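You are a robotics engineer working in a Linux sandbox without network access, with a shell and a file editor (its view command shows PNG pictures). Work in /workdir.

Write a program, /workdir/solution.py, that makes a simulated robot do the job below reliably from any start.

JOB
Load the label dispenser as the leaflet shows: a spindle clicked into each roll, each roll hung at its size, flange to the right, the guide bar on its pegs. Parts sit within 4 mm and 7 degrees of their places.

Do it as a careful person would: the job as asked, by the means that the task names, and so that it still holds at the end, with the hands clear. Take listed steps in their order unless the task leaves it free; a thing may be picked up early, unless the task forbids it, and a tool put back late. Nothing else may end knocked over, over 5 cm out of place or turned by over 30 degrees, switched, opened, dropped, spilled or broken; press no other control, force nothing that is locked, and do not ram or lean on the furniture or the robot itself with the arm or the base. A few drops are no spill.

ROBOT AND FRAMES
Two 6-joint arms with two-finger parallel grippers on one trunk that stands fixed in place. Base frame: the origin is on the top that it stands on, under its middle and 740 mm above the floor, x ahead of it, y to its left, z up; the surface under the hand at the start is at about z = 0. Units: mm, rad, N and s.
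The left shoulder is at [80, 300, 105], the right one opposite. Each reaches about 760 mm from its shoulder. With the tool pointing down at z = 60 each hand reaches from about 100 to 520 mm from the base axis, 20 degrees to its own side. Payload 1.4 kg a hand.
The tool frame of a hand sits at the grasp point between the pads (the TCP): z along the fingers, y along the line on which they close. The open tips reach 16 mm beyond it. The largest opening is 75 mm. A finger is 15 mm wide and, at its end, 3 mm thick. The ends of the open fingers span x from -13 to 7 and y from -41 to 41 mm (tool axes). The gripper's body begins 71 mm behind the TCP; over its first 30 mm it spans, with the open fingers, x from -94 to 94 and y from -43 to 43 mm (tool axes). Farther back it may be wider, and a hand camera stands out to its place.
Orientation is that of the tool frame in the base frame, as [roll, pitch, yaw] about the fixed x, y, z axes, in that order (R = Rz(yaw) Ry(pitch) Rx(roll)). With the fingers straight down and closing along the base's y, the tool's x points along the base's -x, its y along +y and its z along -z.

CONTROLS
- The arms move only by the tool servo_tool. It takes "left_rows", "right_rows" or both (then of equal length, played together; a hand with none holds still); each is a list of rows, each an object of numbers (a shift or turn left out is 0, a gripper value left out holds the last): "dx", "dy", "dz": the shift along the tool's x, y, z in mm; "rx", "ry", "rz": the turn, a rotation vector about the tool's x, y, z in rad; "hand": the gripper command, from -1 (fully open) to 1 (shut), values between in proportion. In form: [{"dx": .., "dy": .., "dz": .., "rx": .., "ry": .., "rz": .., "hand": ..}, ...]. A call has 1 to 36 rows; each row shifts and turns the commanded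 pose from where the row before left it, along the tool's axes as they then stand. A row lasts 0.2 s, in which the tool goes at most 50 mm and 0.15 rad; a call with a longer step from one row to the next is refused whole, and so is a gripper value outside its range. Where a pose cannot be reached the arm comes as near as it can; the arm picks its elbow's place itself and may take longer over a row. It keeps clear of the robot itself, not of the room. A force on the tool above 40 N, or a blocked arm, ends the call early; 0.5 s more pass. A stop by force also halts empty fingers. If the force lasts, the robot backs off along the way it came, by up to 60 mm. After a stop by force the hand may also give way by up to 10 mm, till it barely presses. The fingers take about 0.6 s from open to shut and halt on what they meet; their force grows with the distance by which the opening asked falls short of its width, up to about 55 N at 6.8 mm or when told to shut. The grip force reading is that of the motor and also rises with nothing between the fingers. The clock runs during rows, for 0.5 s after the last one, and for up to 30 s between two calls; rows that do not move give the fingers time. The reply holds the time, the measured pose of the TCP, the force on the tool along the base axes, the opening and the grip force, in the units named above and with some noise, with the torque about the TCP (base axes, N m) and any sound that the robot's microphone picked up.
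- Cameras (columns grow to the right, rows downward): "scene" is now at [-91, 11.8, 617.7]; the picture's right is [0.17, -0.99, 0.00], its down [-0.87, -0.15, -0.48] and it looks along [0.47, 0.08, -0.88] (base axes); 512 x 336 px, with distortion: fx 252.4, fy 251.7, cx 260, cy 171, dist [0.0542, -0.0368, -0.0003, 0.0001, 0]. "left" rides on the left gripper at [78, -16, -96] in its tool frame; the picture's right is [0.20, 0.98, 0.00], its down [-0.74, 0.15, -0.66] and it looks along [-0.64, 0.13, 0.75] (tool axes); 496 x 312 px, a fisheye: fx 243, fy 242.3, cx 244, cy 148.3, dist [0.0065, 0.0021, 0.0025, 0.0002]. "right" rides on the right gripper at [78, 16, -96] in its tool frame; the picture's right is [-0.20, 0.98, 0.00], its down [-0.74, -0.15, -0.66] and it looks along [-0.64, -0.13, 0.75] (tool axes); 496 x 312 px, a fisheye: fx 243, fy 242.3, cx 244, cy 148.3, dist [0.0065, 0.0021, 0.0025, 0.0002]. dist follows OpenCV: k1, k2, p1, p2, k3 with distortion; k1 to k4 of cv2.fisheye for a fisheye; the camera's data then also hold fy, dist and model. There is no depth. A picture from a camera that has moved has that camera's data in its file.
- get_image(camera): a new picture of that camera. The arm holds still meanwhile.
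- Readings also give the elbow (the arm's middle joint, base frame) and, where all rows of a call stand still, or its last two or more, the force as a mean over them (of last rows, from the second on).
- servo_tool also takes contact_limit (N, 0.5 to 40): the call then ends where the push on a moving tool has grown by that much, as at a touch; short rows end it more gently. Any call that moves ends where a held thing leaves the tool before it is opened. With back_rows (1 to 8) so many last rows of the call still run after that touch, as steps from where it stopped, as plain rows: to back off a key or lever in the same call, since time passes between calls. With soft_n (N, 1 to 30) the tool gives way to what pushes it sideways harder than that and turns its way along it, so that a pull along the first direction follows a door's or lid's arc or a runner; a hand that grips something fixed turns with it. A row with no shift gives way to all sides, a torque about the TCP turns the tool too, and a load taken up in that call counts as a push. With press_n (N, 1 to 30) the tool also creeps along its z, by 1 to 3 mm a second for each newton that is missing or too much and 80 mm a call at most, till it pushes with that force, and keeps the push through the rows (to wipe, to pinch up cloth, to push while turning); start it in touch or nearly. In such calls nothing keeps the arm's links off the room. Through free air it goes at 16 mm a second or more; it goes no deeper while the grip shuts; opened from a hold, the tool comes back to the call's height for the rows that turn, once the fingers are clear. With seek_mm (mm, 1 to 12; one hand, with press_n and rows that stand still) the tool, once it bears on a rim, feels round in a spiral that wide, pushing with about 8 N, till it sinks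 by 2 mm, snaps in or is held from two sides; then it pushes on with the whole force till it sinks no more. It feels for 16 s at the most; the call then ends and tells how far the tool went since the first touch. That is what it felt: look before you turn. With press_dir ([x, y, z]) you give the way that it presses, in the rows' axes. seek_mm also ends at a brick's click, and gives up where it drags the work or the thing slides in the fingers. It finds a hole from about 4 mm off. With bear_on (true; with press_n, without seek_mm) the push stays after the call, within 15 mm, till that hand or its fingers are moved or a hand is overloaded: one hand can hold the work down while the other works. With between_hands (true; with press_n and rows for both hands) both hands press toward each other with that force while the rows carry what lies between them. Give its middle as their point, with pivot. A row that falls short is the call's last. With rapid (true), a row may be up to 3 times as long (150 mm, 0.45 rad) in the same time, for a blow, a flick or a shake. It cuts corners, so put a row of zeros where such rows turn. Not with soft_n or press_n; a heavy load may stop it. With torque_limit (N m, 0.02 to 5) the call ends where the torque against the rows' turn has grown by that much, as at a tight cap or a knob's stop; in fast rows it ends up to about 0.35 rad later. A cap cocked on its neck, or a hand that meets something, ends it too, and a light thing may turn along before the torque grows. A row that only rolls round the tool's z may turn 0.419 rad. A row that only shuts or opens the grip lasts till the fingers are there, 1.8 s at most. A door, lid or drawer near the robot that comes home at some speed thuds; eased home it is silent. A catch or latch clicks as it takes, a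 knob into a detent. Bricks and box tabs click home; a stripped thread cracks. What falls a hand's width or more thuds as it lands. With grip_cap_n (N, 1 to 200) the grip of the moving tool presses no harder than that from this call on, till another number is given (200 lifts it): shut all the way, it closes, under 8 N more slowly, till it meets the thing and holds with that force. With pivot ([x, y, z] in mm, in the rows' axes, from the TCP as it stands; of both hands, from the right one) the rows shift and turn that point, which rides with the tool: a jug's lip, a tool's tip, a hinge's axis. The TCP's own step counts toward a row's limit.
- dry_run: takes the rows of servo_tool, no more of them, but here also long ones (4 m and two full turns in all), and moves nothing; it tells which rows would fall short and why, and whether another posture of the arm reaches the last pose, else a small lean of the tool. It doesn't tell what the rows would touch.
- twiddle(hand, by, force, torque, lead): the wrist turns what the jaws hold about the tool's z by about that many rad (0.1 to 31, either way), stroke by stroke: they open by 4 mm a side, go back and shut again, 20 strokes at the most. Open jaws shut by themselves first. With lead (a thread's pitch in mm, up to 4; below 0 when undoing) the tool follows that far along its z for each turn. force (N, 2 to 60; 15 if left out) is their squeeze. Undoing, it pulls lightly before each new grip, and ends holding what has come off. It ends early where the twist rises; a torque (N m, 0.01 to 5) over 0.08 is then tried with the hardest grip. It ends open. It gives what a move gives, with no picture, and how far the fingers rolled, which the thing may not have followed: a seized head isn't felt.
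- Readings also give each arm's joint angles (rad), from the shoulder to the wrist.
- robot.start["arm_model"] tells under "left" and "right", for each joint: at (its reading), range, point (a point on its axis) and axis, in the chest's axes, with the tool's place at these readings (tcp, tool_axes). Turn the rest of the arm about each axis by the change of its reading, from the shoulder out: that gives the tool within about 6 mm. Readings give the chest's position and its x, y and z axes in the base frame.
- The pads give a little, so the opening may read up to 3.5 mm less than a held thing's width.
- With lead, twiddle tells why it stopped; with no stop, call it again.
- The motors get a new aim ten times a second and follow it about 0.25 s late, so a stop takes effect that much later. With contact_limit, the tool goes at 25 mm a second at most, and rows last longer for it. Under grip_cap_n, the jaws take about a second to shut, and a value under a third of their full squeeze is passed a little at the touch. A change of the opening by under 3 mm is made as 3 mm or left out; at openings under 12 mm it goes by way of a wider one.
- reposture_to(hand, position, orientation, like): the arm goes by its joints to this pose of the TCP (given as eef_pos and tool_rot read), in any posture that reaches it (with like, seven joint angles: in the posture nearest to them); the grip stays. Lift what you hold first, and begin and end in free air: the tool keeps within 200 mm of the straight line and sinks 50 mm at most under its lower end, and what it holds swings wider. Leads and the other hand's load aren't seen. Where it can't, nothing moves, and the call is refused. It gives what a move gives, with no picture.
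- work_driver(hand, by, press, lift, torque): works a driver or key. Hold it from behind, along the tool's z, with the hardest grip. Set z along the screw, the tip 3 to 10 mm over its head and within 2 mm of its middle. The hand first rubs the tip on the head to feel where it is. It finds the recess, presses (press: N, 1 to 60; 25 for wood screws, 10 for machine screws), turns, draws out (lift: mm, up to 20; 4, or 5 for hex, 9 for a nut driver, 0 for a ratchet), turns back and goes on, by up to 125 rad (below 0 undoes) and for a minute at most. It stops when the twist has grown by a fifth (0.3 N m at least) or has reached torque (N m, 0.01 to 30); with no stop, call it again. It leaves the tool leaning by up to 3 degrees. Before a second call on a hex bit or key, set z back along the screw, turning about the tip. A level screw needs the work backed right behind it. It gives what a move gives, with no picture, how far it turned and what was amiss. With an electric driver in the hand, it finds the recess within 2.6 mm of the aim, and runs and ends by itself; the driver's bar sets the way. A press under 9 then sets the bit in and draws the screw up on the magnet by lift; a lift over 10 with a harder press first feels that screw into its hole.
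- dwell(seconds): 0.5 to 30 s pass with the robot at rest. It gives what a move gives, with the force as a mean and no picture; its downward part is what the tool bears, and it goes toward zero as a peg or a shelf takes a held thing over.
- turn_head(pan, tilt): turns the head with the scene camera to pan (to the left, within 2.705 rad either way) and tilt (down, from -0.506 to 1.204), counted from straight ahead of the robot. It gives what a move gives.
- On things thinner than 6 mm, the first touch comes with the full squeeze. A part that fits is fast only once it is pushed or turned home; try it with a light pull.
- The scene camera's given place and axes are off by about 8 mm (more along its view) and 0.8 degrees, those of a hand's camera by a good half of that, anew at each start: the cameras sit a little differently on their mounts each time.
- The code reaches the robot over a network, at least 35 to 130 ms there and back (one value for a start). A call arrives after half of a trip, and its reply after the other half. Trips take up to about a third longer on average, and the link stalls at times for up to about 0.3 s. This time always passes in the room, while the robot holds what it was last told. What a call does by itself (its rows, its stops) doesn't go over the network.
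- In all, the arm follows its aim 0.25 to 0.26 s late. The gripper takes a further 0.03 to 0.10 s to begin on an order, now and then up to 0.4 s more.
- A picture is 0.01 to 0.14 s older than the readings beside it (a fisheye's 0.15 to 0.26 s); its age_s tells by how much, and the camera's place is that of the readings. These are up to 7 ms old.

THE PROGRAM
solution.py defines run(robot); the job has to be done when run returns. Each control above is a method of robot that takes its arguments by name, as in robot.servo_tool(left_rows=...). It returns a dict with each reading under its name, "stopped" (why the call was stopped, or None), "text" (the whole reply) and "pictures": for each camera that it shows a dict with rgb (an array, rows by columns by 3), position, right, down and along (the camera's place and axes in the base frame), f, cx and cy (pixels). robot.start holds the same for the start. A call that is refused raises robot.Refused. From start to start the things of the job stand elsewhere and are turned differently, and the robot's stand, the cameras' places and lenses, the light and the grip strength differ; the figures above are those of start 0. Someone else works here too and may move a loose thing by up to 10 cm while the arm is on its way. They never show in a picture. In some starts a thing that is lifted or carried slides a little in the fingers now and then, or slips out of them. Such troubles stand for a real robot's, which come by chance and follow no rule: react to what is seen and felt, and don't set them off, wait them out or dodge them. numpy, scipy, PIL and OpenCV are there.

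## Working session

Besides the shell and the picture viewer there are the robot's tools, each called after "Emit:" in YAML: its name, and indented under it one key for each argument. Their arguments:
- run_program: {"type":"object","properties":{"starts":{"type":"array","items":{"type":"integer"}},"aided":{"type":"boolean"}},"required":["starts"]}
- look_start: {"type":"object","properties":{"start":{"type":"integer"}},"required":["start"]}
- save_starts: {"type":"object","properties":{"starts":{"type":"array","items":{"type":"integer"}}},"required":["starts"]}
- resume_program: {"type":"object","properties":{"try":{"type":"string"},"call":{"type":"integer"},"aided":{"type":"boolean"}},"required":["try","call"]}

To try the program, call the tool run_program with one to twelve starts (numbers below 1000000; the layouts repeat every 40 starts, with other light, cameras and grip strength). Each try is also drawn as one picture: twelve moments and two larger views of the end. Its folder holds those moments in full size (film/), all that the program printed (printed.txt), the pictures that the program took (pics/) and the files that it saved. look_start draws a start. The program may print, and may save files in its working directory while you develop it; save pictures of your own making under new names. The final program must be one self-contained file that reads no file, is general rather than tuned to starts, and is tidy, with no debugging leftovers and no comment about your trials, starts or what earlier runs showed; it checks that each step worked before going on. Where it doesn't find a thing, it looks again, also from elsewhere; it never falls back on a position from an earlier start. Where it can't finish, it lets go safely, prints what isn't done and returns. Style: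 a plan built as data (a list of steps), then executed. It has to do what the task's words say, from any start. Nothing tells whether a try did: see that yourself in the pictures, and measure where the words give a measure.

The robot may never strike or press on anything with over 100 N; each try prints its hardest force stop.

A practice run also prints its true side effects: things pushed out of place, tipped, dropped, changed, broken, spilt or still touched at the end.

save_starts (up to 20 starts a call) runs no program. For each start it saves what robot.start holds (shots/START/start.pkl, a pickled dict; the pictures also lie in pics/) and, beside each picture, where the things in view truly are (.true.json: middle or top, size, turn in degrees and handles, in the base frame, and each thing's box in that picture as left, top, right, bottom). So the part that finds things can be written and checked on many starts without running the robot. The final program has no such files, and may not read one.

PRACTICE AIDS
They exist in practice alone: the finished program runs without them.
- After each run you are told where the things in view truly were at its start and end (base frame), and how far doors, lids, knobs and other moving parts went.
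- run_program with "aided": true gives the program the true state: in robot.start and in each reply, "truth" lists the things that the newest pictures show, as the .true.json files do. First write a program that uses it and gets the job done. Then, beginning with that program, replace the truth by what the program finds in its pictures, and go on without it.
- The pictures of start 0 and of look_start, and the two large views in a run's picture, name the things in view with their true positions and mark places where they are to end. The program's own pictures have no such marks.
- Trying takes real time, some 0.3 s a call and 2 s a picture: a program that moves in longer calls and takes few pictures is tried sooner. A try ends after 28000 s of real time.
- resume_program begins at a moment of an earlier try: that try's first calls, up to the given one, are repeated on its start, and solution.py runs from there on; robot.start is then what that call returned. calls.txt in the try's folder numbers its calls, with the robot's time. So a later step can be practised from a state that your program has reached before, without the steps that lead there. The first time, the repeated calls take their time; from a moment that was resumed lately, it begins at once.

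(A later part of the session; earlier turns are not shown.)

View /workdir/v/a.png

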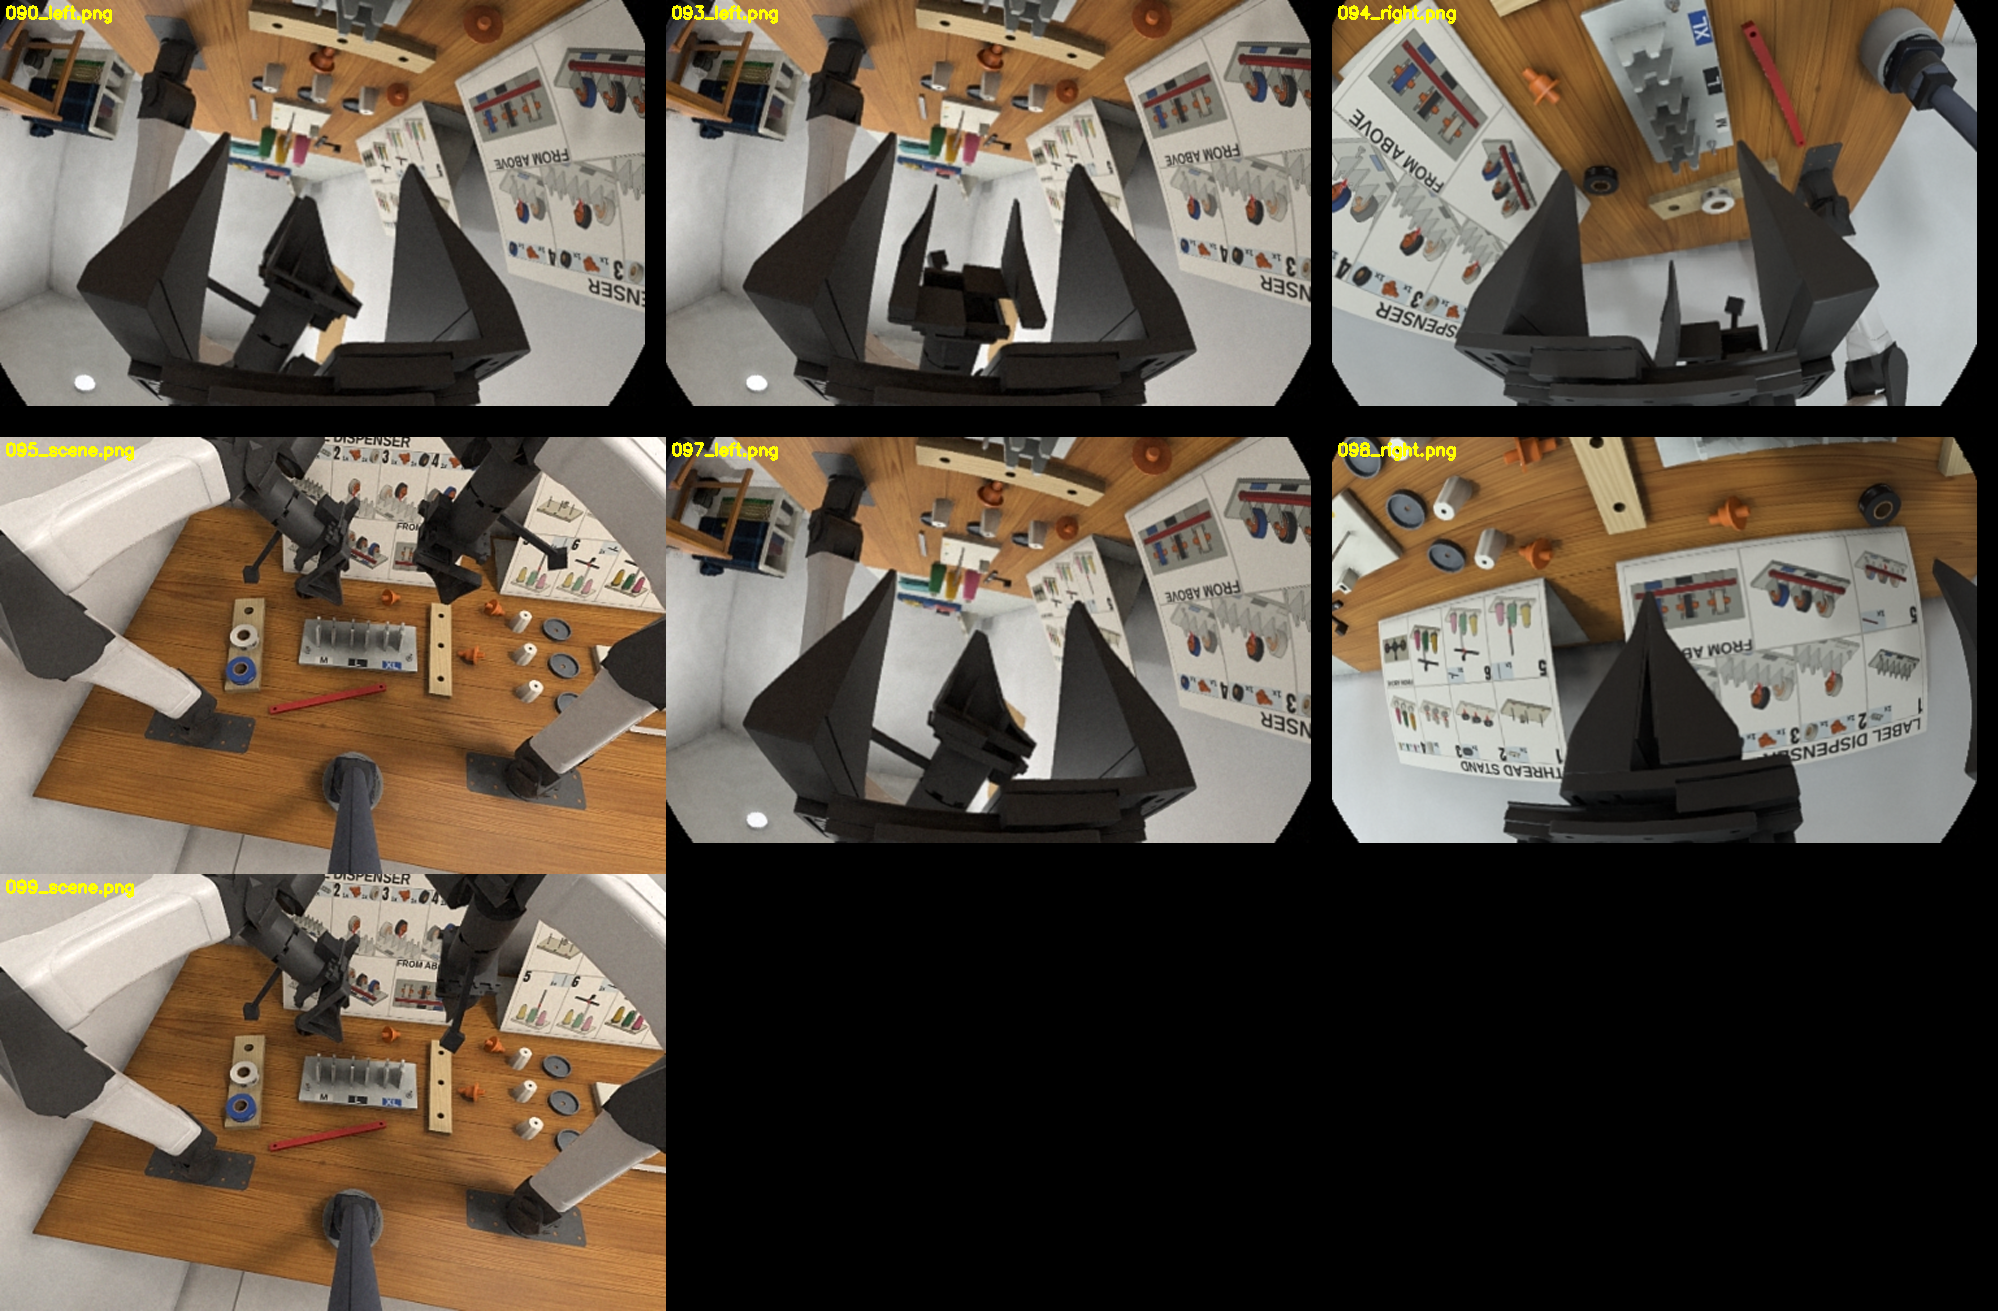

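View /workdir/v/b.png

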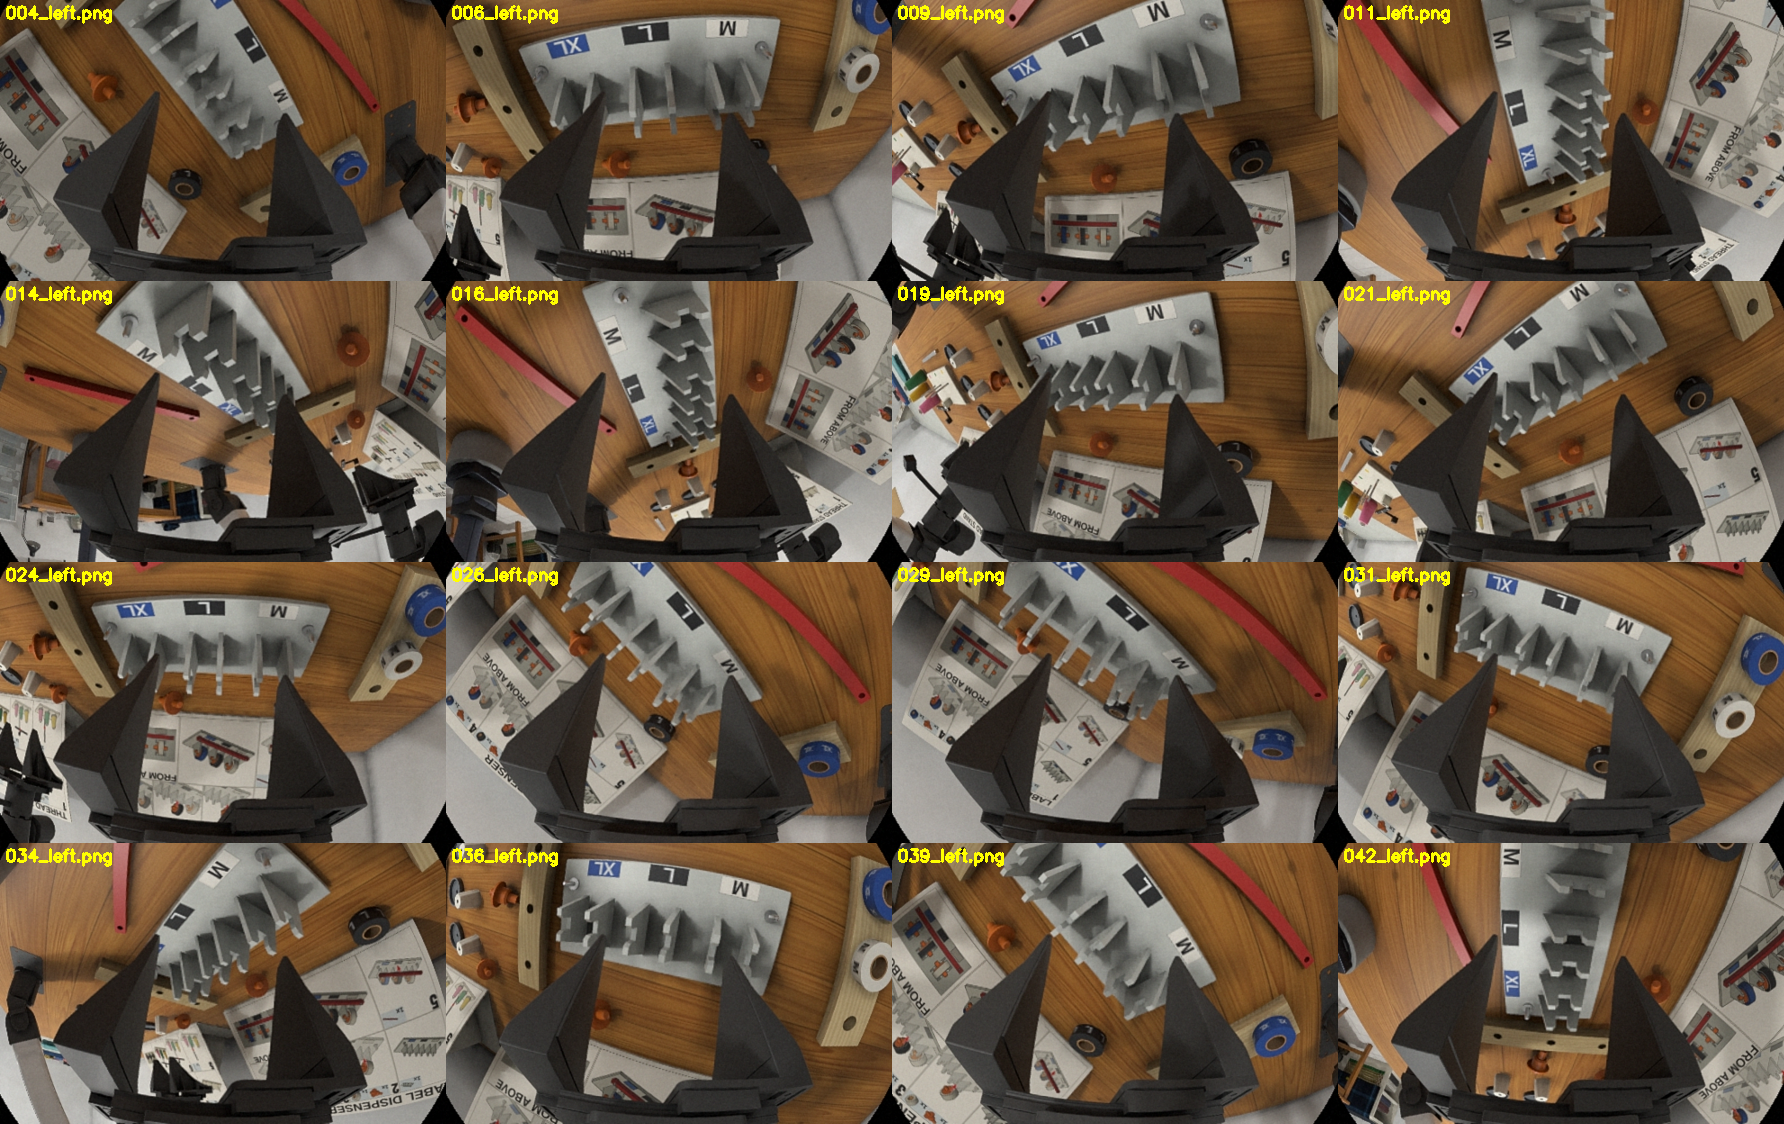

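```bash
cd /workdir; cat > zoom.py <<'E'
import sys,cv2,numpy as np
def zoom(im,box,s,grid=20):
    z=cv2.resize(im[box[1]:box[3],box[0]:box[2]],None,fx=s,fy=s,interpolation=cv2.INTER_CUBIC)
    for x in range((box[0]//grid+1)*grid,box[2],grid):
        u=int((x-box[0]+.5)*s); cv2.line(z,(u,0),(u,8),(0,255,255),1); cv2.putText(z,str(x),(u-12,20),0,.4,(0,255,255),1)
    for y in range((box[1]//grid+1)*grid,box[3],grid):
        u=int((y-box[1]+.5)*s); cv2.line(z,(0,u),(8,u),(0,255,255),1); cv2.putText(z,str(y),(10,u+4),0,.4,(0,255,255),1)
    return z
if __name__=='__main__':
    a=sys.argv; cv2.imwrite(a[2],zoom(cv2.imread(a[1]),[int(x) for x in a[4:8]],int(a[3])))
E
python3 zoom.py runs/005_start0/pics/036_left.png v/a.png 5 100 0 400 180; python3 zoom.py runs/005_start0/pics/014_left.png v/b.png 5 100 0 360 170
```

```text
(no output)
```

View /workdir/v/a.png

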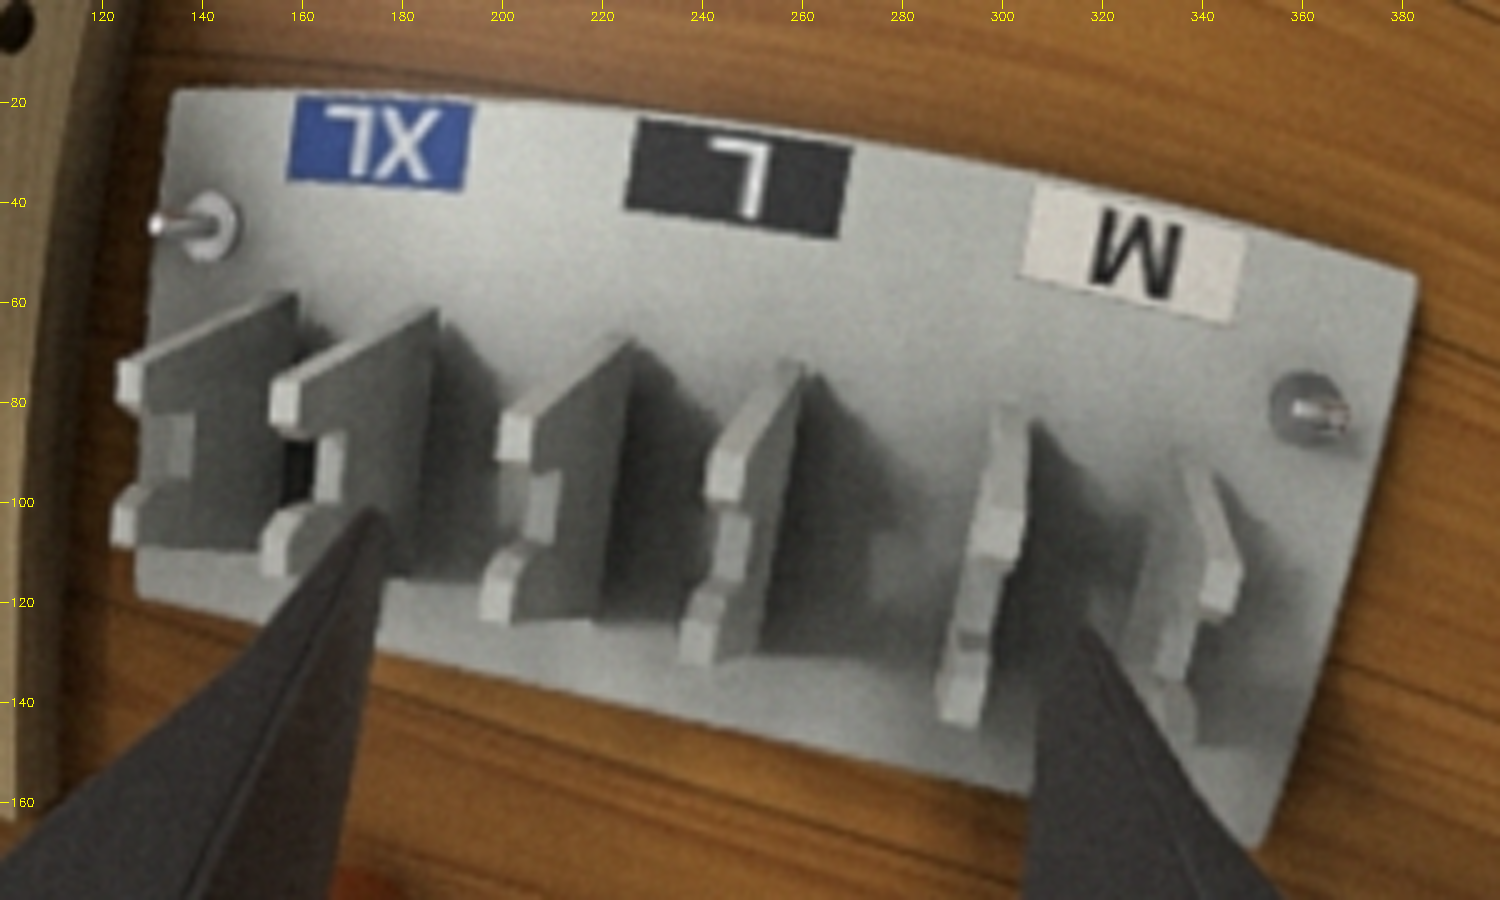

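View /workdir/v/b.png

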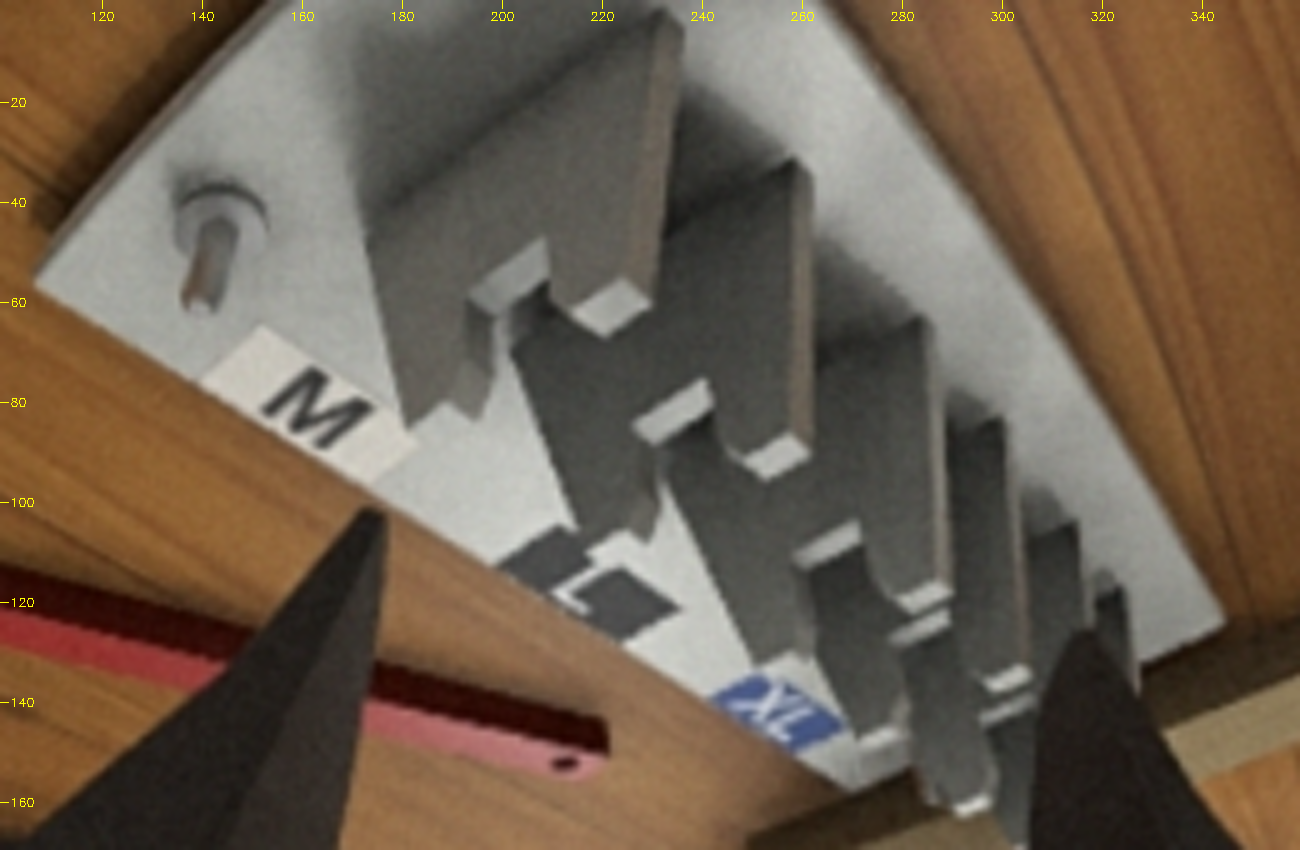

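```bash
cd /workdir; mkdir -p src; cat > src/a_geom.py <<'E'
import numpy as np
import cv2
from scipy import ndimage
from scipy.spatial import ConvexHull
from scipy.spatial.transform import Rotation

# ---------------------------------------------------------------- geometry (mm, rad; poses are 4 x 4)

DEG = np.pi / 180
EX, EY, EZ = np.eye(3)


def unit(v):
    v = np.asarray(v, float)
    return v / np.maximum(np.linalg.norm(v, axis=-1, keepdims=True), 1e-9)


def norm(v):
    return float(np.linalg.norm(v))


def pose(R=None, p=(0, 0, 0)):
    T = np.eye(4)
    if R is not None:
        T[:3, :3] = R
    T[:3, 3] = p
    return T


def shift(x=0.0, y=0.0, z=0.0):
    return pose(None, (x, y, z))


def turn(vector):
    return pose(cv2.Rodrigues(np.asarray(vector, float))[0])


def turn_of(T):
    return Rotation.from_matrix(T[:3, :3]).as_rotvec()


def inv(T):
    return pose(T[:3, :3].T, -T[:3, :3].T @ T[:3, 3])


def apply(T, points):
    return np.asarray(points, float) @ T[:3, :3].T + T[:3, 3]


def nudge(T, d):
    """T shifted by d[:3] and turned by d[3:] about its own origin, both in the outer frame."""
    return pose(turn(d[3:])[:3, :3] @ T[:3, :3], T[:3, 3] + d[:3])


def gap(A, B):
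    """The nudge that takes B to A."""
    return np.r_[A[:3, 3] - B[:3, 3], turn_of(A @ inv(B))]


def frame(p, z, y):
    """Pose at p with this z axis and its y axis as near to y as can be."""
    z = unit(z)
    x = np.cross(y, z)
    x = unit(x if norm(x) > 1e-6 else np.cross(np.roll(z, 1) + 0.1, z))
    return pose(np.column_stack([x, np.cross(z, x), z]), p)


def heading(angle):
    return np.array([np.cos(angle), np.sin(angle), 0.0])


def angle_between(a, b):
    return float(np.arccos(np.clip(unit(a) @ unit(b), -1, 1)))

E
cat > cam.py <<'E'
class Cam:
    def __init__(s,pic):
        s.T=pose(Rotation.from_matrix(np.column_stack([pic['right'],pic['down'],pic['along']])).as_matrix(),pic['position'])
        s.f=np.array([pic['f'],pic.get('fy',pic['f'])]); s.c=np.array([pic['cx'],pic['cy']]); s.k=np.array(pic['dist']); s.fish=pic['model']=='fisheye'
        s.rgb=pic['rgb']
    def proj(s,X):
        X=np.atleast_2d(X); k=s.k
        if s.fish:
            r=np.maximum(np.hypot(X[:,0],X[:,1]),1e-9); t=np.arctan2(r,X[:,2]); t2=t*t
            return X[:,:2]*(t*(1+t2*(k[0]+t2*(k[1]+t2*(k[2]+t2*k[3]))))/r)[:,None]*s.f+s.c
        x=X[:,:2]/X[:,2:]; r2=(x*x).sum(1)
        d=x*(1+r2*(k[0]+r2*(k[1]+r2*k[4])))[:,None]
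        d[:,0]+=2*k[2]*x[:,0]*x[:,1]+k[3]*(r2+2*x[:,0]**2); d[:,1]+=k[2]*(r2+2*x[:,1]**2)+2*k[3]*x[:,0]*x[:,1]
        return d*s.f+s.c
    def rays(s,uv):
        d=(np.atleast_2d(uv)-s.c)/s.f; k=s.k; rd=np.maximum(np.linalg.norm(d,axis=1),1e-9); t=rd.copy()
        for i in range(6):
            t2=t*t; t=rd/(1+t2*(k[0]+t2*(k[1]+t2*(k[2]+t2*k[3])))) if s.fish else rd/(1+t2*(k[0]+t2*k[1]))
        if not s.fish: t=np.arctan(t)
        return np.c_[d*(np.sin(t)/rd)[:,None],np.cos(t)]
E
cat src/a_geom.py cam.py > t.py; cat >> t.py <<'E'
import pickle
from scipy.optimize import least_squares
np.set_printoptions(precision=1, suppress=True, linewidth=160)
log=pickle.load(open('runs/005_start0/log.pkl','rb'))
D=shift(290,24,0)@turn([0,0,-86*DEG])
def pnp(i,zp,P):
    c=Cam(log[i]['pic']); T0=inv(D)@c.T
    uv=(np.array(zp)+.5)/5-.5+[100,0]
    r=least_squares(lambda d:(c.proj(apply(inv(nudge(T0,d)),P))-uv).ravel(),np.zeros(6)); print(r.x[:3],r.x[3:]/DEG,r.fun)
    return c,nudge(T0,r.x)
def bp(c,T,zp,ax,val):
    uv=(np.array(zp,float)+.5)/5-.5+[100,0]; d=c.rays(uv)@T[:3,:3].T
    return T[:3,3]+d*((val-T[ax,3])/d[:,ax])[:,None]
h=8
c,T=pnp(13,[(173,90),(1418,275),(1258,850),(137,595)],[(125,-57.5,h),(-125,-57.5,h),(-125,57.5,h),(125,57.5,h)])
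print('labels',bp(c,T,[(296,96),(475,101),(463,191),(287,180),(638,118),(852,146),(838,240),(624,208),(1036,183),(1248,234),(1230,323),(1018,275)],2,h))
print('cheek feet',bp(c,T,[(297,293),(438,308),(637,340),(593,622),(805,365),(1032,422)],2,h))
print('tops',bp(c,T,[(120,362),(140,362),(116,390),(113,513),(112,543),(134,543),(274,383),(298,383),(270,418),(265,540),(260,571),(503,417),(531,420),(497,456),(487,582),(481,621),(508,622),(711,455),(744,458),(706,497),(686,622),(680,660),(712,663),(978,512),(1025,515),(972,556),(948,680),(940,722),(978,726),(1205,560),(1242,565),(1200,607)],2,63))
print('collars',bp(c,T,[(205,227),(1306,410),(1270,410),(1343,410)],2,12))
c2,T2=pnp(4,[(35,283),(850,792),(1226,622),(205,385),(262,326)],[(-125,-57.5,h),(125,-57.5,h),(125,57.5,h),(-88,-56,h),(-88,-38,h)])
print('side',bp(c2,T2,[(366,235),(655,8),(405,430),(445,403),(470,295),(545,238),(552,297),(573,311),(625,278)],0,-85.5))
print('peg',bp(c2,T2,[(220,225),(200,305)],0,-110))
E
python3 t.py
```

```text
[-2.6 10.4 -7.1] [-1.5  1.1 -0.9] [ 0.  -0.1  0.  -0.1 -0.1  0.   0.   0.1]
labels [[ 92.9 -56.1   8. ]
 [ 52.6 -56.5   8. ]
 [ 52.2 -38.5   8. ]
 [ 92.3 -38.3   8. ]
 [ 19.7 -55.9   8. ]
 [-20.  -56.1   8. ]
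 [-20.5 -38.5   8. ]
 [ 19.6 -38.5   8. ]
 [-53.2 -55.6   8. ]
 [-92.  -55.7   8. ]
 [-92.  -39.1   8. ]
 [-53.1 -38.5   8. ]]
cheek feet [[ 86.7 -14.9   8. ]
 [ 54.2 -15.    8. ]
 [ 13.2 -14.1   8. ]
 [ 13.9  41.8   8. ]
 [-18.6 -14.8   8. ]
 [-60.7 -13.    8. ]]
tops [[ 87.8  -4.   63. ]
 [ 83.4  -4.3  63. ]
 [ 88.4   0.9  63. ]
 [ 88.   22.4  63. ]
 [ 88.1  27.8  63. ]
 [ 83.   27.   63. ]
 [ 56.   -3.5  63. ]
 [ 51.6  -4.   63. ]
 [ 56.3   2.1  63. ]
 [ 55.7  22.1  63. ]
 [ 56.3  27.5  63. ]
 [ 16.5  -3.4  63. ]
 [ 12.1  -3.6  63. ]
 [ 16.7   2.5  63. ]
 [ 16.   21.8  63. ]
 [ 16.3  28.1  63. ]
 [ 11.9  27.4  63. ]
 [-14.9  -3.1  63. ]
 [-19.6  -3.6  63. ]
 [-15.2   2.9  63. ]
 [-15.2  21.6  63. ]
 [-15.2  27.5  63. ]
 [-20.   26.9  63. ]
 [-52.8  -2.8  63. ]
 [-59.2  -3.9  63. ]
 [-53.3   3.4  63. ]
 [-53.9  21.7  63. ]
 [-54.2  28.1  63. ]
 [-59.6  27.4  63. ]
 [-85.2  -3.7  63. ]
 [-90.6  -4.3  63. ]
 [-86.3   3.   63. ]]
collars [[ 108.9  -27.4   12. ]
 [-108.3  -27.4   12. ]
 [-101.8  -25.6   12. ]
 [-115.1  -29.2   12. ]]
[12.  17.6  4.3] [-2.7  4.9 -3.4] [-0.5  0.4  0.7 -0.1 -0.6  0.3  0.2 -0.3  0.2 -0.2]
side [[-85.5 -13.7   4.3]
 [-85.5  48.2   9.8]
 [-85.5   4.8  66.6]
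 [-85.5  12.1  67.7]
 [-85.5  15.   49.1]
 [-85.5  28.2  49.8]
 [-85.5  29.6  63.3]
 [-85.5  32.8  68.9]
 [-85.5  40.2  69.8]]
peg [[-110.   -14.5   24.8]
 [-110.   -11.    47.7]]
```

```bash
cd /workdir; cat > src/b_vision.py <<'E'

# ---------------------------------------------------------------- shapes

def solid(points):
    """Half spaces of the convex hull of the points."""
    return np.unique(ConvexHull(np.asarray(points, float)).equations.round(4), axis=0)


def box_corners(lo, hi):
    return np.array([[x, y, z] for x in (lo[0], hi[0]) for y in (lo[1], hi[1]) for z in (lo[2], hi[2])], float)


def line(a, b, step=3.0):
    """Points along an edge, each followed by the edge's direction."""
    a, b = np.array(a, float), np.array(b, float)
    n = max(1, int(round(norm(b - a) / step)))
    return np.c_[a + (b - a) * ((np.arange(n) + 0.5) / n)[:, None], np.tile(unit(b - a), (n, 1))]


def loop(corners, step=3.0):
    return np.vstack([line(a, b, step) for a, b in zip(corners, np.roll(corners, -1, axis=0))])


def rectangle(x0, x1, y0, y1, z, step=3.0):
    return loop([(x0, y0, z), (x1, y0, z), (x1, y1, z), (x0, y1, z)], step)


def circle(centre, radius, n=32):
    a = (np.arange(n) + 0.5) * 2 * np.pi / n
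    c, s, o = np.cos(a), np.sin(a), np.zeros(n)
    return np.c_[np.c_[c, s, o] * radius + centre, -s, c, o]


def drum(x, y, r0, z0, r1, z1):
    return solid(np.vstack([circle((x, y, z0), r0, 20)[:, :3], circle((x, y, z1), r1, 20)[:, :3]]))


def hidden(eye, points, solids, skin=0.35):
    """Which points have one of the solids between them and the eye."""
    out = np.zeros(len(points), bool)
    for planes in solids:
        start = planes[:, :3] @ eye + planes[:, 3] + skin
        rate = (points - eye) @ planes[:, :3].T
        t = -start / np.where(np.abs(rate) < 1e-9, 1e-9, rate)
        out |= np.where(rate < 0, t, 0).max(1) < np.minimum(np.where(rate >= 0, t, 1).min(1), 1)
    return out


class Shape:
    """A thing as the cameras see it: sharp edges, solids, and round walls (x, y, r0, z0, r1, z1) about z."""

    def __init__(self, edges, solids=(), walls=(), bore=None):
        self.edges = np.vstack(edges)
        self.walls = list(walls)
        self.solids = list(solids) + [drum(*w) for w in self.walls]

    def outline(self, eye):
        """The edge points that are seen from the eye, with their directions."""
        parts = [self.edges]
        for x, y, r0, z0, r1, z1 in self.walls:
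            e = eye - (x, y, z0)
            c = (r0 + (r1 - r0) * e[2] / (z1 - z0)) / max(np.hypot(e[0], e[1]), 1e-6)
            if abs(c) < 0.97:
                for side in (-1, 1):
                    d = heading(np.arctan2(e[1], e[0]) + side * np.arccos(c))
                    parts.append(line(r0 * d + (x, y, z0), r1 * d + (x, y, z1), 2.0))
        parts = np.vstack(parts)
        return parts[~hidden(eye, parts[:, :3], self.solids)]


# ---------------------------------------------------------------- pictures

class View:
    """One picture with its lens; T is the camera's pose."""

    def __init__(self, picture):
        axes = np.column_stack([picture["right"], picture["down"], picture["along"]])
        self.T = pose(Rotation.from_matrix(axes).as_matrix(), picture["position"])
        self.f = np.array([picture["f"], picture.get("fy", picture["f"])])
        self.c = np.array([picture["cx"], picture["cy"]])
        self.k = np.array(picture["dist"], float)
        self.fisheye = picture["model"] == "fisheye"
        self.rgb = np.asarray(picture["rgb"])
        self.log = np.log(cv2.GaussianBlur(self.rgb.astype(np.float32), (0, 0), 0.6) + 20)
        smooth = cv2.GaussianBlur(self.rgb.astype(np.float32), (0, 0), 0.6)
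        self.smooth = smooth
        self.free = np.ones(self.rgb.shape[:2], np.uint8)

    def bend(self, t):
        k, t2 = self.k, t * t
        return 1 + t2 * (k[0] + t2 * (k[1] + (t2 * (k[2] + t2 * k[3]) if self.fisheye else 0)))

    def project(self, X):
        """Pixels of points given in the camera's frame."""
        r = np.maximum(np.hypot(X[..., 0], X[..., 1]), 1e-9)
        t = np.arctan2(r, X[..., 2])
        t = t if self.fisheye else np.tan(np.minimum(t, 1.0))
        return X[..., :2] * (t * self.bend(t) / r)[..., None] * self.f + self.c

    def rays(self, uv):
        """Directions, in the camera's frame, of these pixels."""
        d = (np.asarray(uv, float) - self.c) / self.f
        t = r = np.maximum(np.linalg.norm(d, axis=-1), 1e-9)
        for _ in range(5):
            t = r / self.bend(t)
        t = t if self.fisheye else np.arctan(t)
        return np.concatenate([d * (np.sin(t) / r)[..., None], np.cos(t)[..., None]], -1)

    def pixels(self, points):
        return self.project(apply(inv(self.T), points))

    def on_level(self, uv, z):
        """Where the rays of these pixels meet the height z."""
        d = self.rays(uv) @ self.T[:3, :3].T
        return self.T[:3, 3] + d * ((z - self.T[2, 3]) / np.minimum(d[..., 2], -1e-3))[..., None]


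def sample(image, uv, outside=0):
    shape = uv.shape[:-1]
    uv = uv.reshape(-1, 2).astype(np.float32)
    uv = np.vstack([uv, np.zeros((-len(uv) % 512, 2), np.float32)]).reshape(-1, 512, 2)
    got = cv2.remap(image, uv, None, cv2.INTER_LINEAR, borderValue=outside)
    return got.reshape((-1,) + image.shape[2:])[:int(np.prod(shape))].reshape(shape + image.shape[2:])


def edge_peaks(view, uv, normal, reach):
    """Offsets along the normals, and strengths from 0 to 1, of the colour steps near these pixels."""
    steps = np.arange(-reach - 1.5, reach + 1.6, 0.5)
    spots = uv[:, None] + steps[:, None] * normal[:, None]
    along = normal[:, None, ::-1] * (1, -1)
    colours = sum(sample(view.smooth, spots + k * along) for k in (-1, 0, 1)) / 3
    g = np.linalg.norm(colours[:, 4:] - colours[:, :-4], axis=2)
    level = colours.mean(axis=(1, 2))[:, None] + 25
    left, mid, right = g[:, :-2], g[:, 1:-1], g[:, 2:]
    peak = (mid > left) & (mid >= right)
    offsets = steps[3:-3] + 0.25 * (left - right) / np.minimum(left + right - 2 * mid, -1e-6) * peak
    strength = np.clip((mid / level - 0.06) / 0.3, 0, 1) * peak * np.sqrt(mid / (g.max(1, keepdims=True) + 1e-6))
    usable = sample(view.free, spots[:, 3:-3]) > 0
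    return offsets, strength * usable
E
cat > fitd.py <<'E'
import pickle
from scipy.optimize import least_squares
np.set_printoptions(precision=2, suppress=True, linewidth=160)
names='h pitch gi th cy wb wt sw sz cz cw lw ly0 ly1 px py cr ch pr ph W D top'.split()
v0=np.array([8,72,13.5,4.5,12,28,15.5,6.5,45,58,9.5,20,-56,-38.5,108,-27.5,7,12,3,34,125,57.5,63])
def disp(v,solids=True):
    h,pitch,gi,th,cy,wb,wt,sw,sz,cz,cw,lw,ly0,ly1,px,py,cr,ch,pr,ph,W,D,top=v
    def ln(a,b,n): 
        a,b=np.array(a,float),np.array(b,float); return np.c_[a+(b-a)*((np.arange(n)+.5)/n)[:,None],np.tile(unit(b-a),(n,1))]
    E=[];S=[];Wl=[]
    for z in (0,h):
        c=[(-W,-D,z),(W,-D,z),(W,D,z),(-W,D,z)]
        for i in range(4): E.append(ln(c[i],c[(i+1)%4],40 if i%2==0 else 20))
    if solids: S.append(solid(box_corners((-W,-D,0),(W,D,h))))
    for k in (-1,0,1):
        c=[(k*pitch-lw,ly0,h),(k*pitch+lw,ly0,h),(k*pitch+lw,ly1,h),(k*pitch-lw,ly1,h)]
        for i in range(4): E.append(ln(c[i],c[(i+1)%4],10 if i%2==0 else 5))
        for s in (-1,1):
            xs=(k*pitch+s*gi,k*pitch+s*(gi+th))
            half=[(wb,h),(wt,top),(cw,top),(sw,cz),(sw,sz)]
            prof=half+[(-a,b) for a,b in half[::-1]]
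            for x in xs:
                for i,n in enumerate((12,2,2,4,4,4,2,2,12)):
                    E.append(ln((x,cy+prof[i][0],prof[i][1]),(x,cy+prof[i+1][0],prof[i+1][1]),n))
            for i in (1,2,4,5,7,8): E.append(ln((xs[0],cy+prof[i][0],prof[i][1]),(xs[1],cy+prof[i][0],prof[i][1]),1))
            if solids:
                wm=wb+(wt-wb)*(sz-h)/(top-h)
                S.append(solid([(x,cy+a,b) for x in xs for a,b in ((wb,h),(-wb,h),(wm,sz),(-wm,sz))]))
                for m in (-1,1): S.append(solid([(x,cy+m*a,b) for x in xs for a,b in half+[(sw,h)]]))
    for s in (-1,1):
        E+=[circle((s*px,py,ch),cr,16),circle((s*px,py,ph),pr,8)]; Wl+=[(s*px,py,cr,h,cr,ch),(s*px,py,pr,ch,pr,ph)]
    return np.vstack(E),S,Wl
FM={'left':[(168,95),(182,98),(160,270),(245,270),(262,255),(292,255),(303,125),(322,120),(400,215),(415,270),(375,312),(90,312),(52,215),(120,140)],
    'right':[(175,125),(190,130),(202,250),(235,252),(252,272),(325,268),(306,105),(320,102),(365,160),(428,215),(395,312),(120,312),(88,262),(105,215)]}
def match(view,Tc,E):
    X=apply(Tc,E[:,:3]); uv=view.project(X); t=view.project(X+E[:,3:]@Tc[:3,:3].T*.5)-uv
    return uv,unit(t[:,::-1]*(1,-1)),np.linalg.norm(t,axis=1)
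def soft(off,st,cur,sig):
    w=st*np.exp(-.5*((off-cur[:,None])/sig)**2); W=w.sum(1); mu=(w*off).sum(1)/(W+1e-9)
    return mu,W/(W+.15)
def fit(view,Tc,shape,sched=(12,8,5,3,2,1.3,.9,.7)):
    for sig in sched:
        E=shape.outline(inv(Tc)[:3,3]); uv,n,l=match(view,Tc,E); ok=sample(view.free,uv)>0; E,uv,n=E[ok],uv[ok],n[ok]
        off,st=edge_peaks(view,uv,n,np.ceil(2.5*sig))
        J=np.stack([((view.project(apply(nudge(Tc,d),E[:,:3]))-uv)*n).sum(1)/d.max() for d in np.diag([.1]*3+[.001]*3)],1)
        x=np.zeros(6)
        for it in range(6):
            mu,w=soft(off,st,J@x,sig)
            x=np.linalg.solve(J.T@(J*w[:,None])+np.diag([.01]*3+[100]*3)*sig**2,J.T@(w*mu))
        Tc=nudge(Tc,x)
    return Tc,w.mean(),np.sqrt((w*(mu-J@x)**2).sum()/w.sum())
def draw(view,Tc,shape,s=3,im=None,col=(0,255,0)):
    if im is None: im=cv2.resize(view.rgb[...,::-1],None,fx=s,fy=s,interpolation=cv2.INTER_CUBIC)
    for u in view.project(apply(Tc,shape.outline(inv(Tc)[:3,3])[:,:3])): cv2.circle(im,tuple(((u+.5)*s-.5).round().astype(int).tolist()),1,col,-1)
    return im
def coarse(view,Tc,shape):
    E=shape.outline(inv(Tc)[:3,3])[:330]; uv,n,l=match(view,Tc,E)
    gx=cv2.Sobel(cv2.GaussianBlur(view.log,(0,0),1.2),cv2.CV_32F,1,0)/8; gy=cv2.Sobel(cv2.GaussianBlur(view.log,(0,0),1.2),cv2.CV_32F,0,1)/8
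    best=[]
    for a in np.arange(-8,8.1,.7):
      for b in np.arange(-8,8.1,.7):
        u=uv+np.array([a,b])*DEG*243
        g=np.linalg.norm(sample(gx,u)*n[:,:1]+sample(gy,u)*n[:,1:],axis=1)
        best.append(((np.minimum(g,.1)*sample(view.free,u)).mean(),a,b))
    s,a,b=max(best); return turn([-b*DEG,a*DEG,0])@Tc
if __name__=='__main__':
    log=[l for l in pickle.load(open('runs/005_start0/log.pkl','rb'))][:32]
    D=shift(290,24,0)@turn([0,0,-86*DEG]); v=v0.copy()
    V=[];Ts=[]
    sh=Shape(*[[disp(v)[0]],disp(v)[1],disp(v)[2]])
    for l in log:
        w=View(l['pic']); cv2.fillPoly(w.free,[np.array(FM[l['side']])],0); w.free[:2]=0; V.append(w)
        T,sc,rms=fit(w,coarse(w,inv(w.T)@D,sh),sh,(6,4,3,2,1.3)); Ts.append(T)
    for sig in (2,1.5,1.2,1,.8,.8,.7):
        E,S,Wl=disp(v); sh=Shape([E],S,Wl); dE=[(disp(v+d,False)[0][:,:3]-E[:,:3]) for d in np.eye(len(v))*.1]
        H=np.zeros((len(v),)*2); g=np.zeros(len(v)); scs=[]
        for i,w in enumerate(V):
            Ts[i],sc,rms=fit(w,Ts[i],sh,(sig,)); scs.append(sc)
            if sc<.4: continue
            Tc=Ts[i]; uv,n,l=match(w,Tc,E); ok=(sample(w.free,uv)>0)&~hidden(inv(Tc)[:3,3],E[:,:3],sh.solids)
            off,st=edge_peaks(w,uv[ok],n[ok],np.ceil(2.5*sig)); mu,wt=soft(off,st,np.zeros(ok.sum()),sig)
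            J=np.stack([((w.project(apply(nudge(Tc,d),E[ok,:3]))-uv[ok])*n[ok]).sum(1)/d.max() for d in np.diag([.1]*3+[.001]*3)],1)
            K=np.stack([((w.project(apply(Tc,E[ok,:3]+d[ok]))-uv[ok])*n[ok]).sum(1)/.1 for d in dE],1)
            K=K-J@np.linalg.solve(J.T@(J*wt[:,None]),J.T@(K*wt[:,None]))
            H+=K.T@(K*wt[:,None]); g+=K.T@(wt*mu)
        lam=np.ones(len(v)); lam[[20,22]]=1e7
        v+=np.linalg.solve(H+np.diag(lam),g)*1.3
    print(dict(zip(names,v.round(2).tolist()))); print(np.array(scs))
    pickle.dump((v,Ts,scs),open('fitd.pkl','wb'))
    for i,w in enumerate(V):
        Tt=D@inv(Ts[i]); g=gap(Tt,w.T); print(i,round(scs[i],2),g[:3],g[3:]/DEG)
    cv2.imwrite('v/a.png',np.vstack([draw(V[i],Ts[i],sh,4)[:720,400:1650] for i in (4,13)]))
E
cat src/a_geom.py src/b_vision.py fitd.py > t.py; time python3 t.py
```

```text
{'h': 11.17, 'pitch': 72.21, 'gi': 13.41, 'th': 5.24, 'cy': 12.61, 'wb': 28.1, 'wt': 16.13, 'sw': 6.35, 'sz': 45.65, 'cz': 57.45, 'cw': 9.16, 'lw': 19.7, 'ly0': -57.79, 'ly1': -38.12, 'px': 108.39, 'py': -27.42, 'cr': 7.58, 'ch': 12.54, 'pr': 1.67, 'ph': 32.64, 'W': 125.0, 'D': 57.39, 'top': 63.0}
[0.68 0.68 0.74 0.75 0.72 0.75 0.76 0.72 0.7  0.7  0.68 0.7  0.71 0.74 0.7  0.74 0.64 0.72 0.69 0.69 0.5  0.69 0.69 0.67 0.66 0.68 0.45 0.69 0.7  0.71 0.72
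 0.71]
0 0.68 [ 8.15  9.11 -9.52] [ 2.1   1.61 -0.58]
1 0.68 [12.12  7.13 -3.16] [ 2.35  1.71 -0.56]
2 0.74 [ 9.22  2.25 -2.72] [ 2.13  1.6  -0.76]
3 0.75 [10.15  2.54 -4.17] [ 2.76  0.78 -0.58]
4 0.72 [ 1.14  0.24 -5.38] [ 1.78  1.71 -0.82]
5 0.75 [ 6.16  2.45 -5.45] [ 2.49  0.85 -0.59]
6 0.76 [ 8.86  0.44 -1.99] [ 1.65  1.77 -0.76]
7 0.72 [10.67  2.31 -2.17] [ 2.1   1.32 -0.42]
8 0.7 [13.26  8.29 -3.82] [ 2.93  1.67 -0.52]
9 0.7 [ 13.12  11.45 -10.19] [ 2.93  1.76 -0.62]
10 0.68 [14.13 13.53 -8.65] [ 3.18  1.35 -0.41]
11 0.7 [10.24  4.21 -4.93] [ 1.94  1.99 -0.84]
12 0.71 [ 8.76  3.43 -2.74] [ 2.51  1.11 -0.36]
13 0.74 [10.55  1.27 -3.97] [ 1.42  1.6  -0.92]
14 0.7 [ 10.45   8.33 -10.05] [ 2.17  1.98 -0.6 ]
15 0.74 [ 7.71  0.67 -2.96] [ 1.99  1.19 -0.39]
16 0.64 [ 3.63 -8.68  0.86] [-2.42 -0.1  -1.25]
17 0.72 [ 2.05 -6.22  0.79] [-2.81  0.92 -1.29]
18 0.69 [ 1.92 -8.19 -1.22] [-2.24 -0.9  -1.36]
19 0.69 [ 1.58 -7.12  1.36] [-2.64  0.64 -0.8 ]
20 0.5 [  4.49 -12.39  -0.21] [-2.2  -0.89 -1.01]
21 0.69 [ 0.52 -5.58  1.63] [-2.64 -0.53 -0.92]
22 0.69 [ 2.81 -1.27 -3.21] [-2.4   1.51 -0.68]
23 0.67 [-1.95 -4.84  2.25] [-2.9   1.53 -1.28]
24 0.66 [ 3.21 -6.94  0.44] [-2.36 -0.84 -1.28]
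25 0.68 [-0.93 -8.15 -2.54] [-2.34  0.88 -1.21]
26 0.45 [-0.91 22.01 -2.72] [-2.06  0.92 -1.63]
27 0.69 [ 2.58 -4.9   0.84] [-2.83  0.97 -1.43]
28 0.7 [-0.99 -4.13  2.68] [-2.91  0.77 -0.93]
29 0.71 [ 5.37 -4.6  -3.25] [-2.39  0.79 -1.04]
30 0.72 [ 6.91 -5.47 -6.31] [-2.41  0.24 -1.34]
31 0.71 [ 4.09 -4.81 -3.75] [-2.32  0.26 -1.18]
real	0m5.629s
user	0m5.517s
sys	0m0.236s
```

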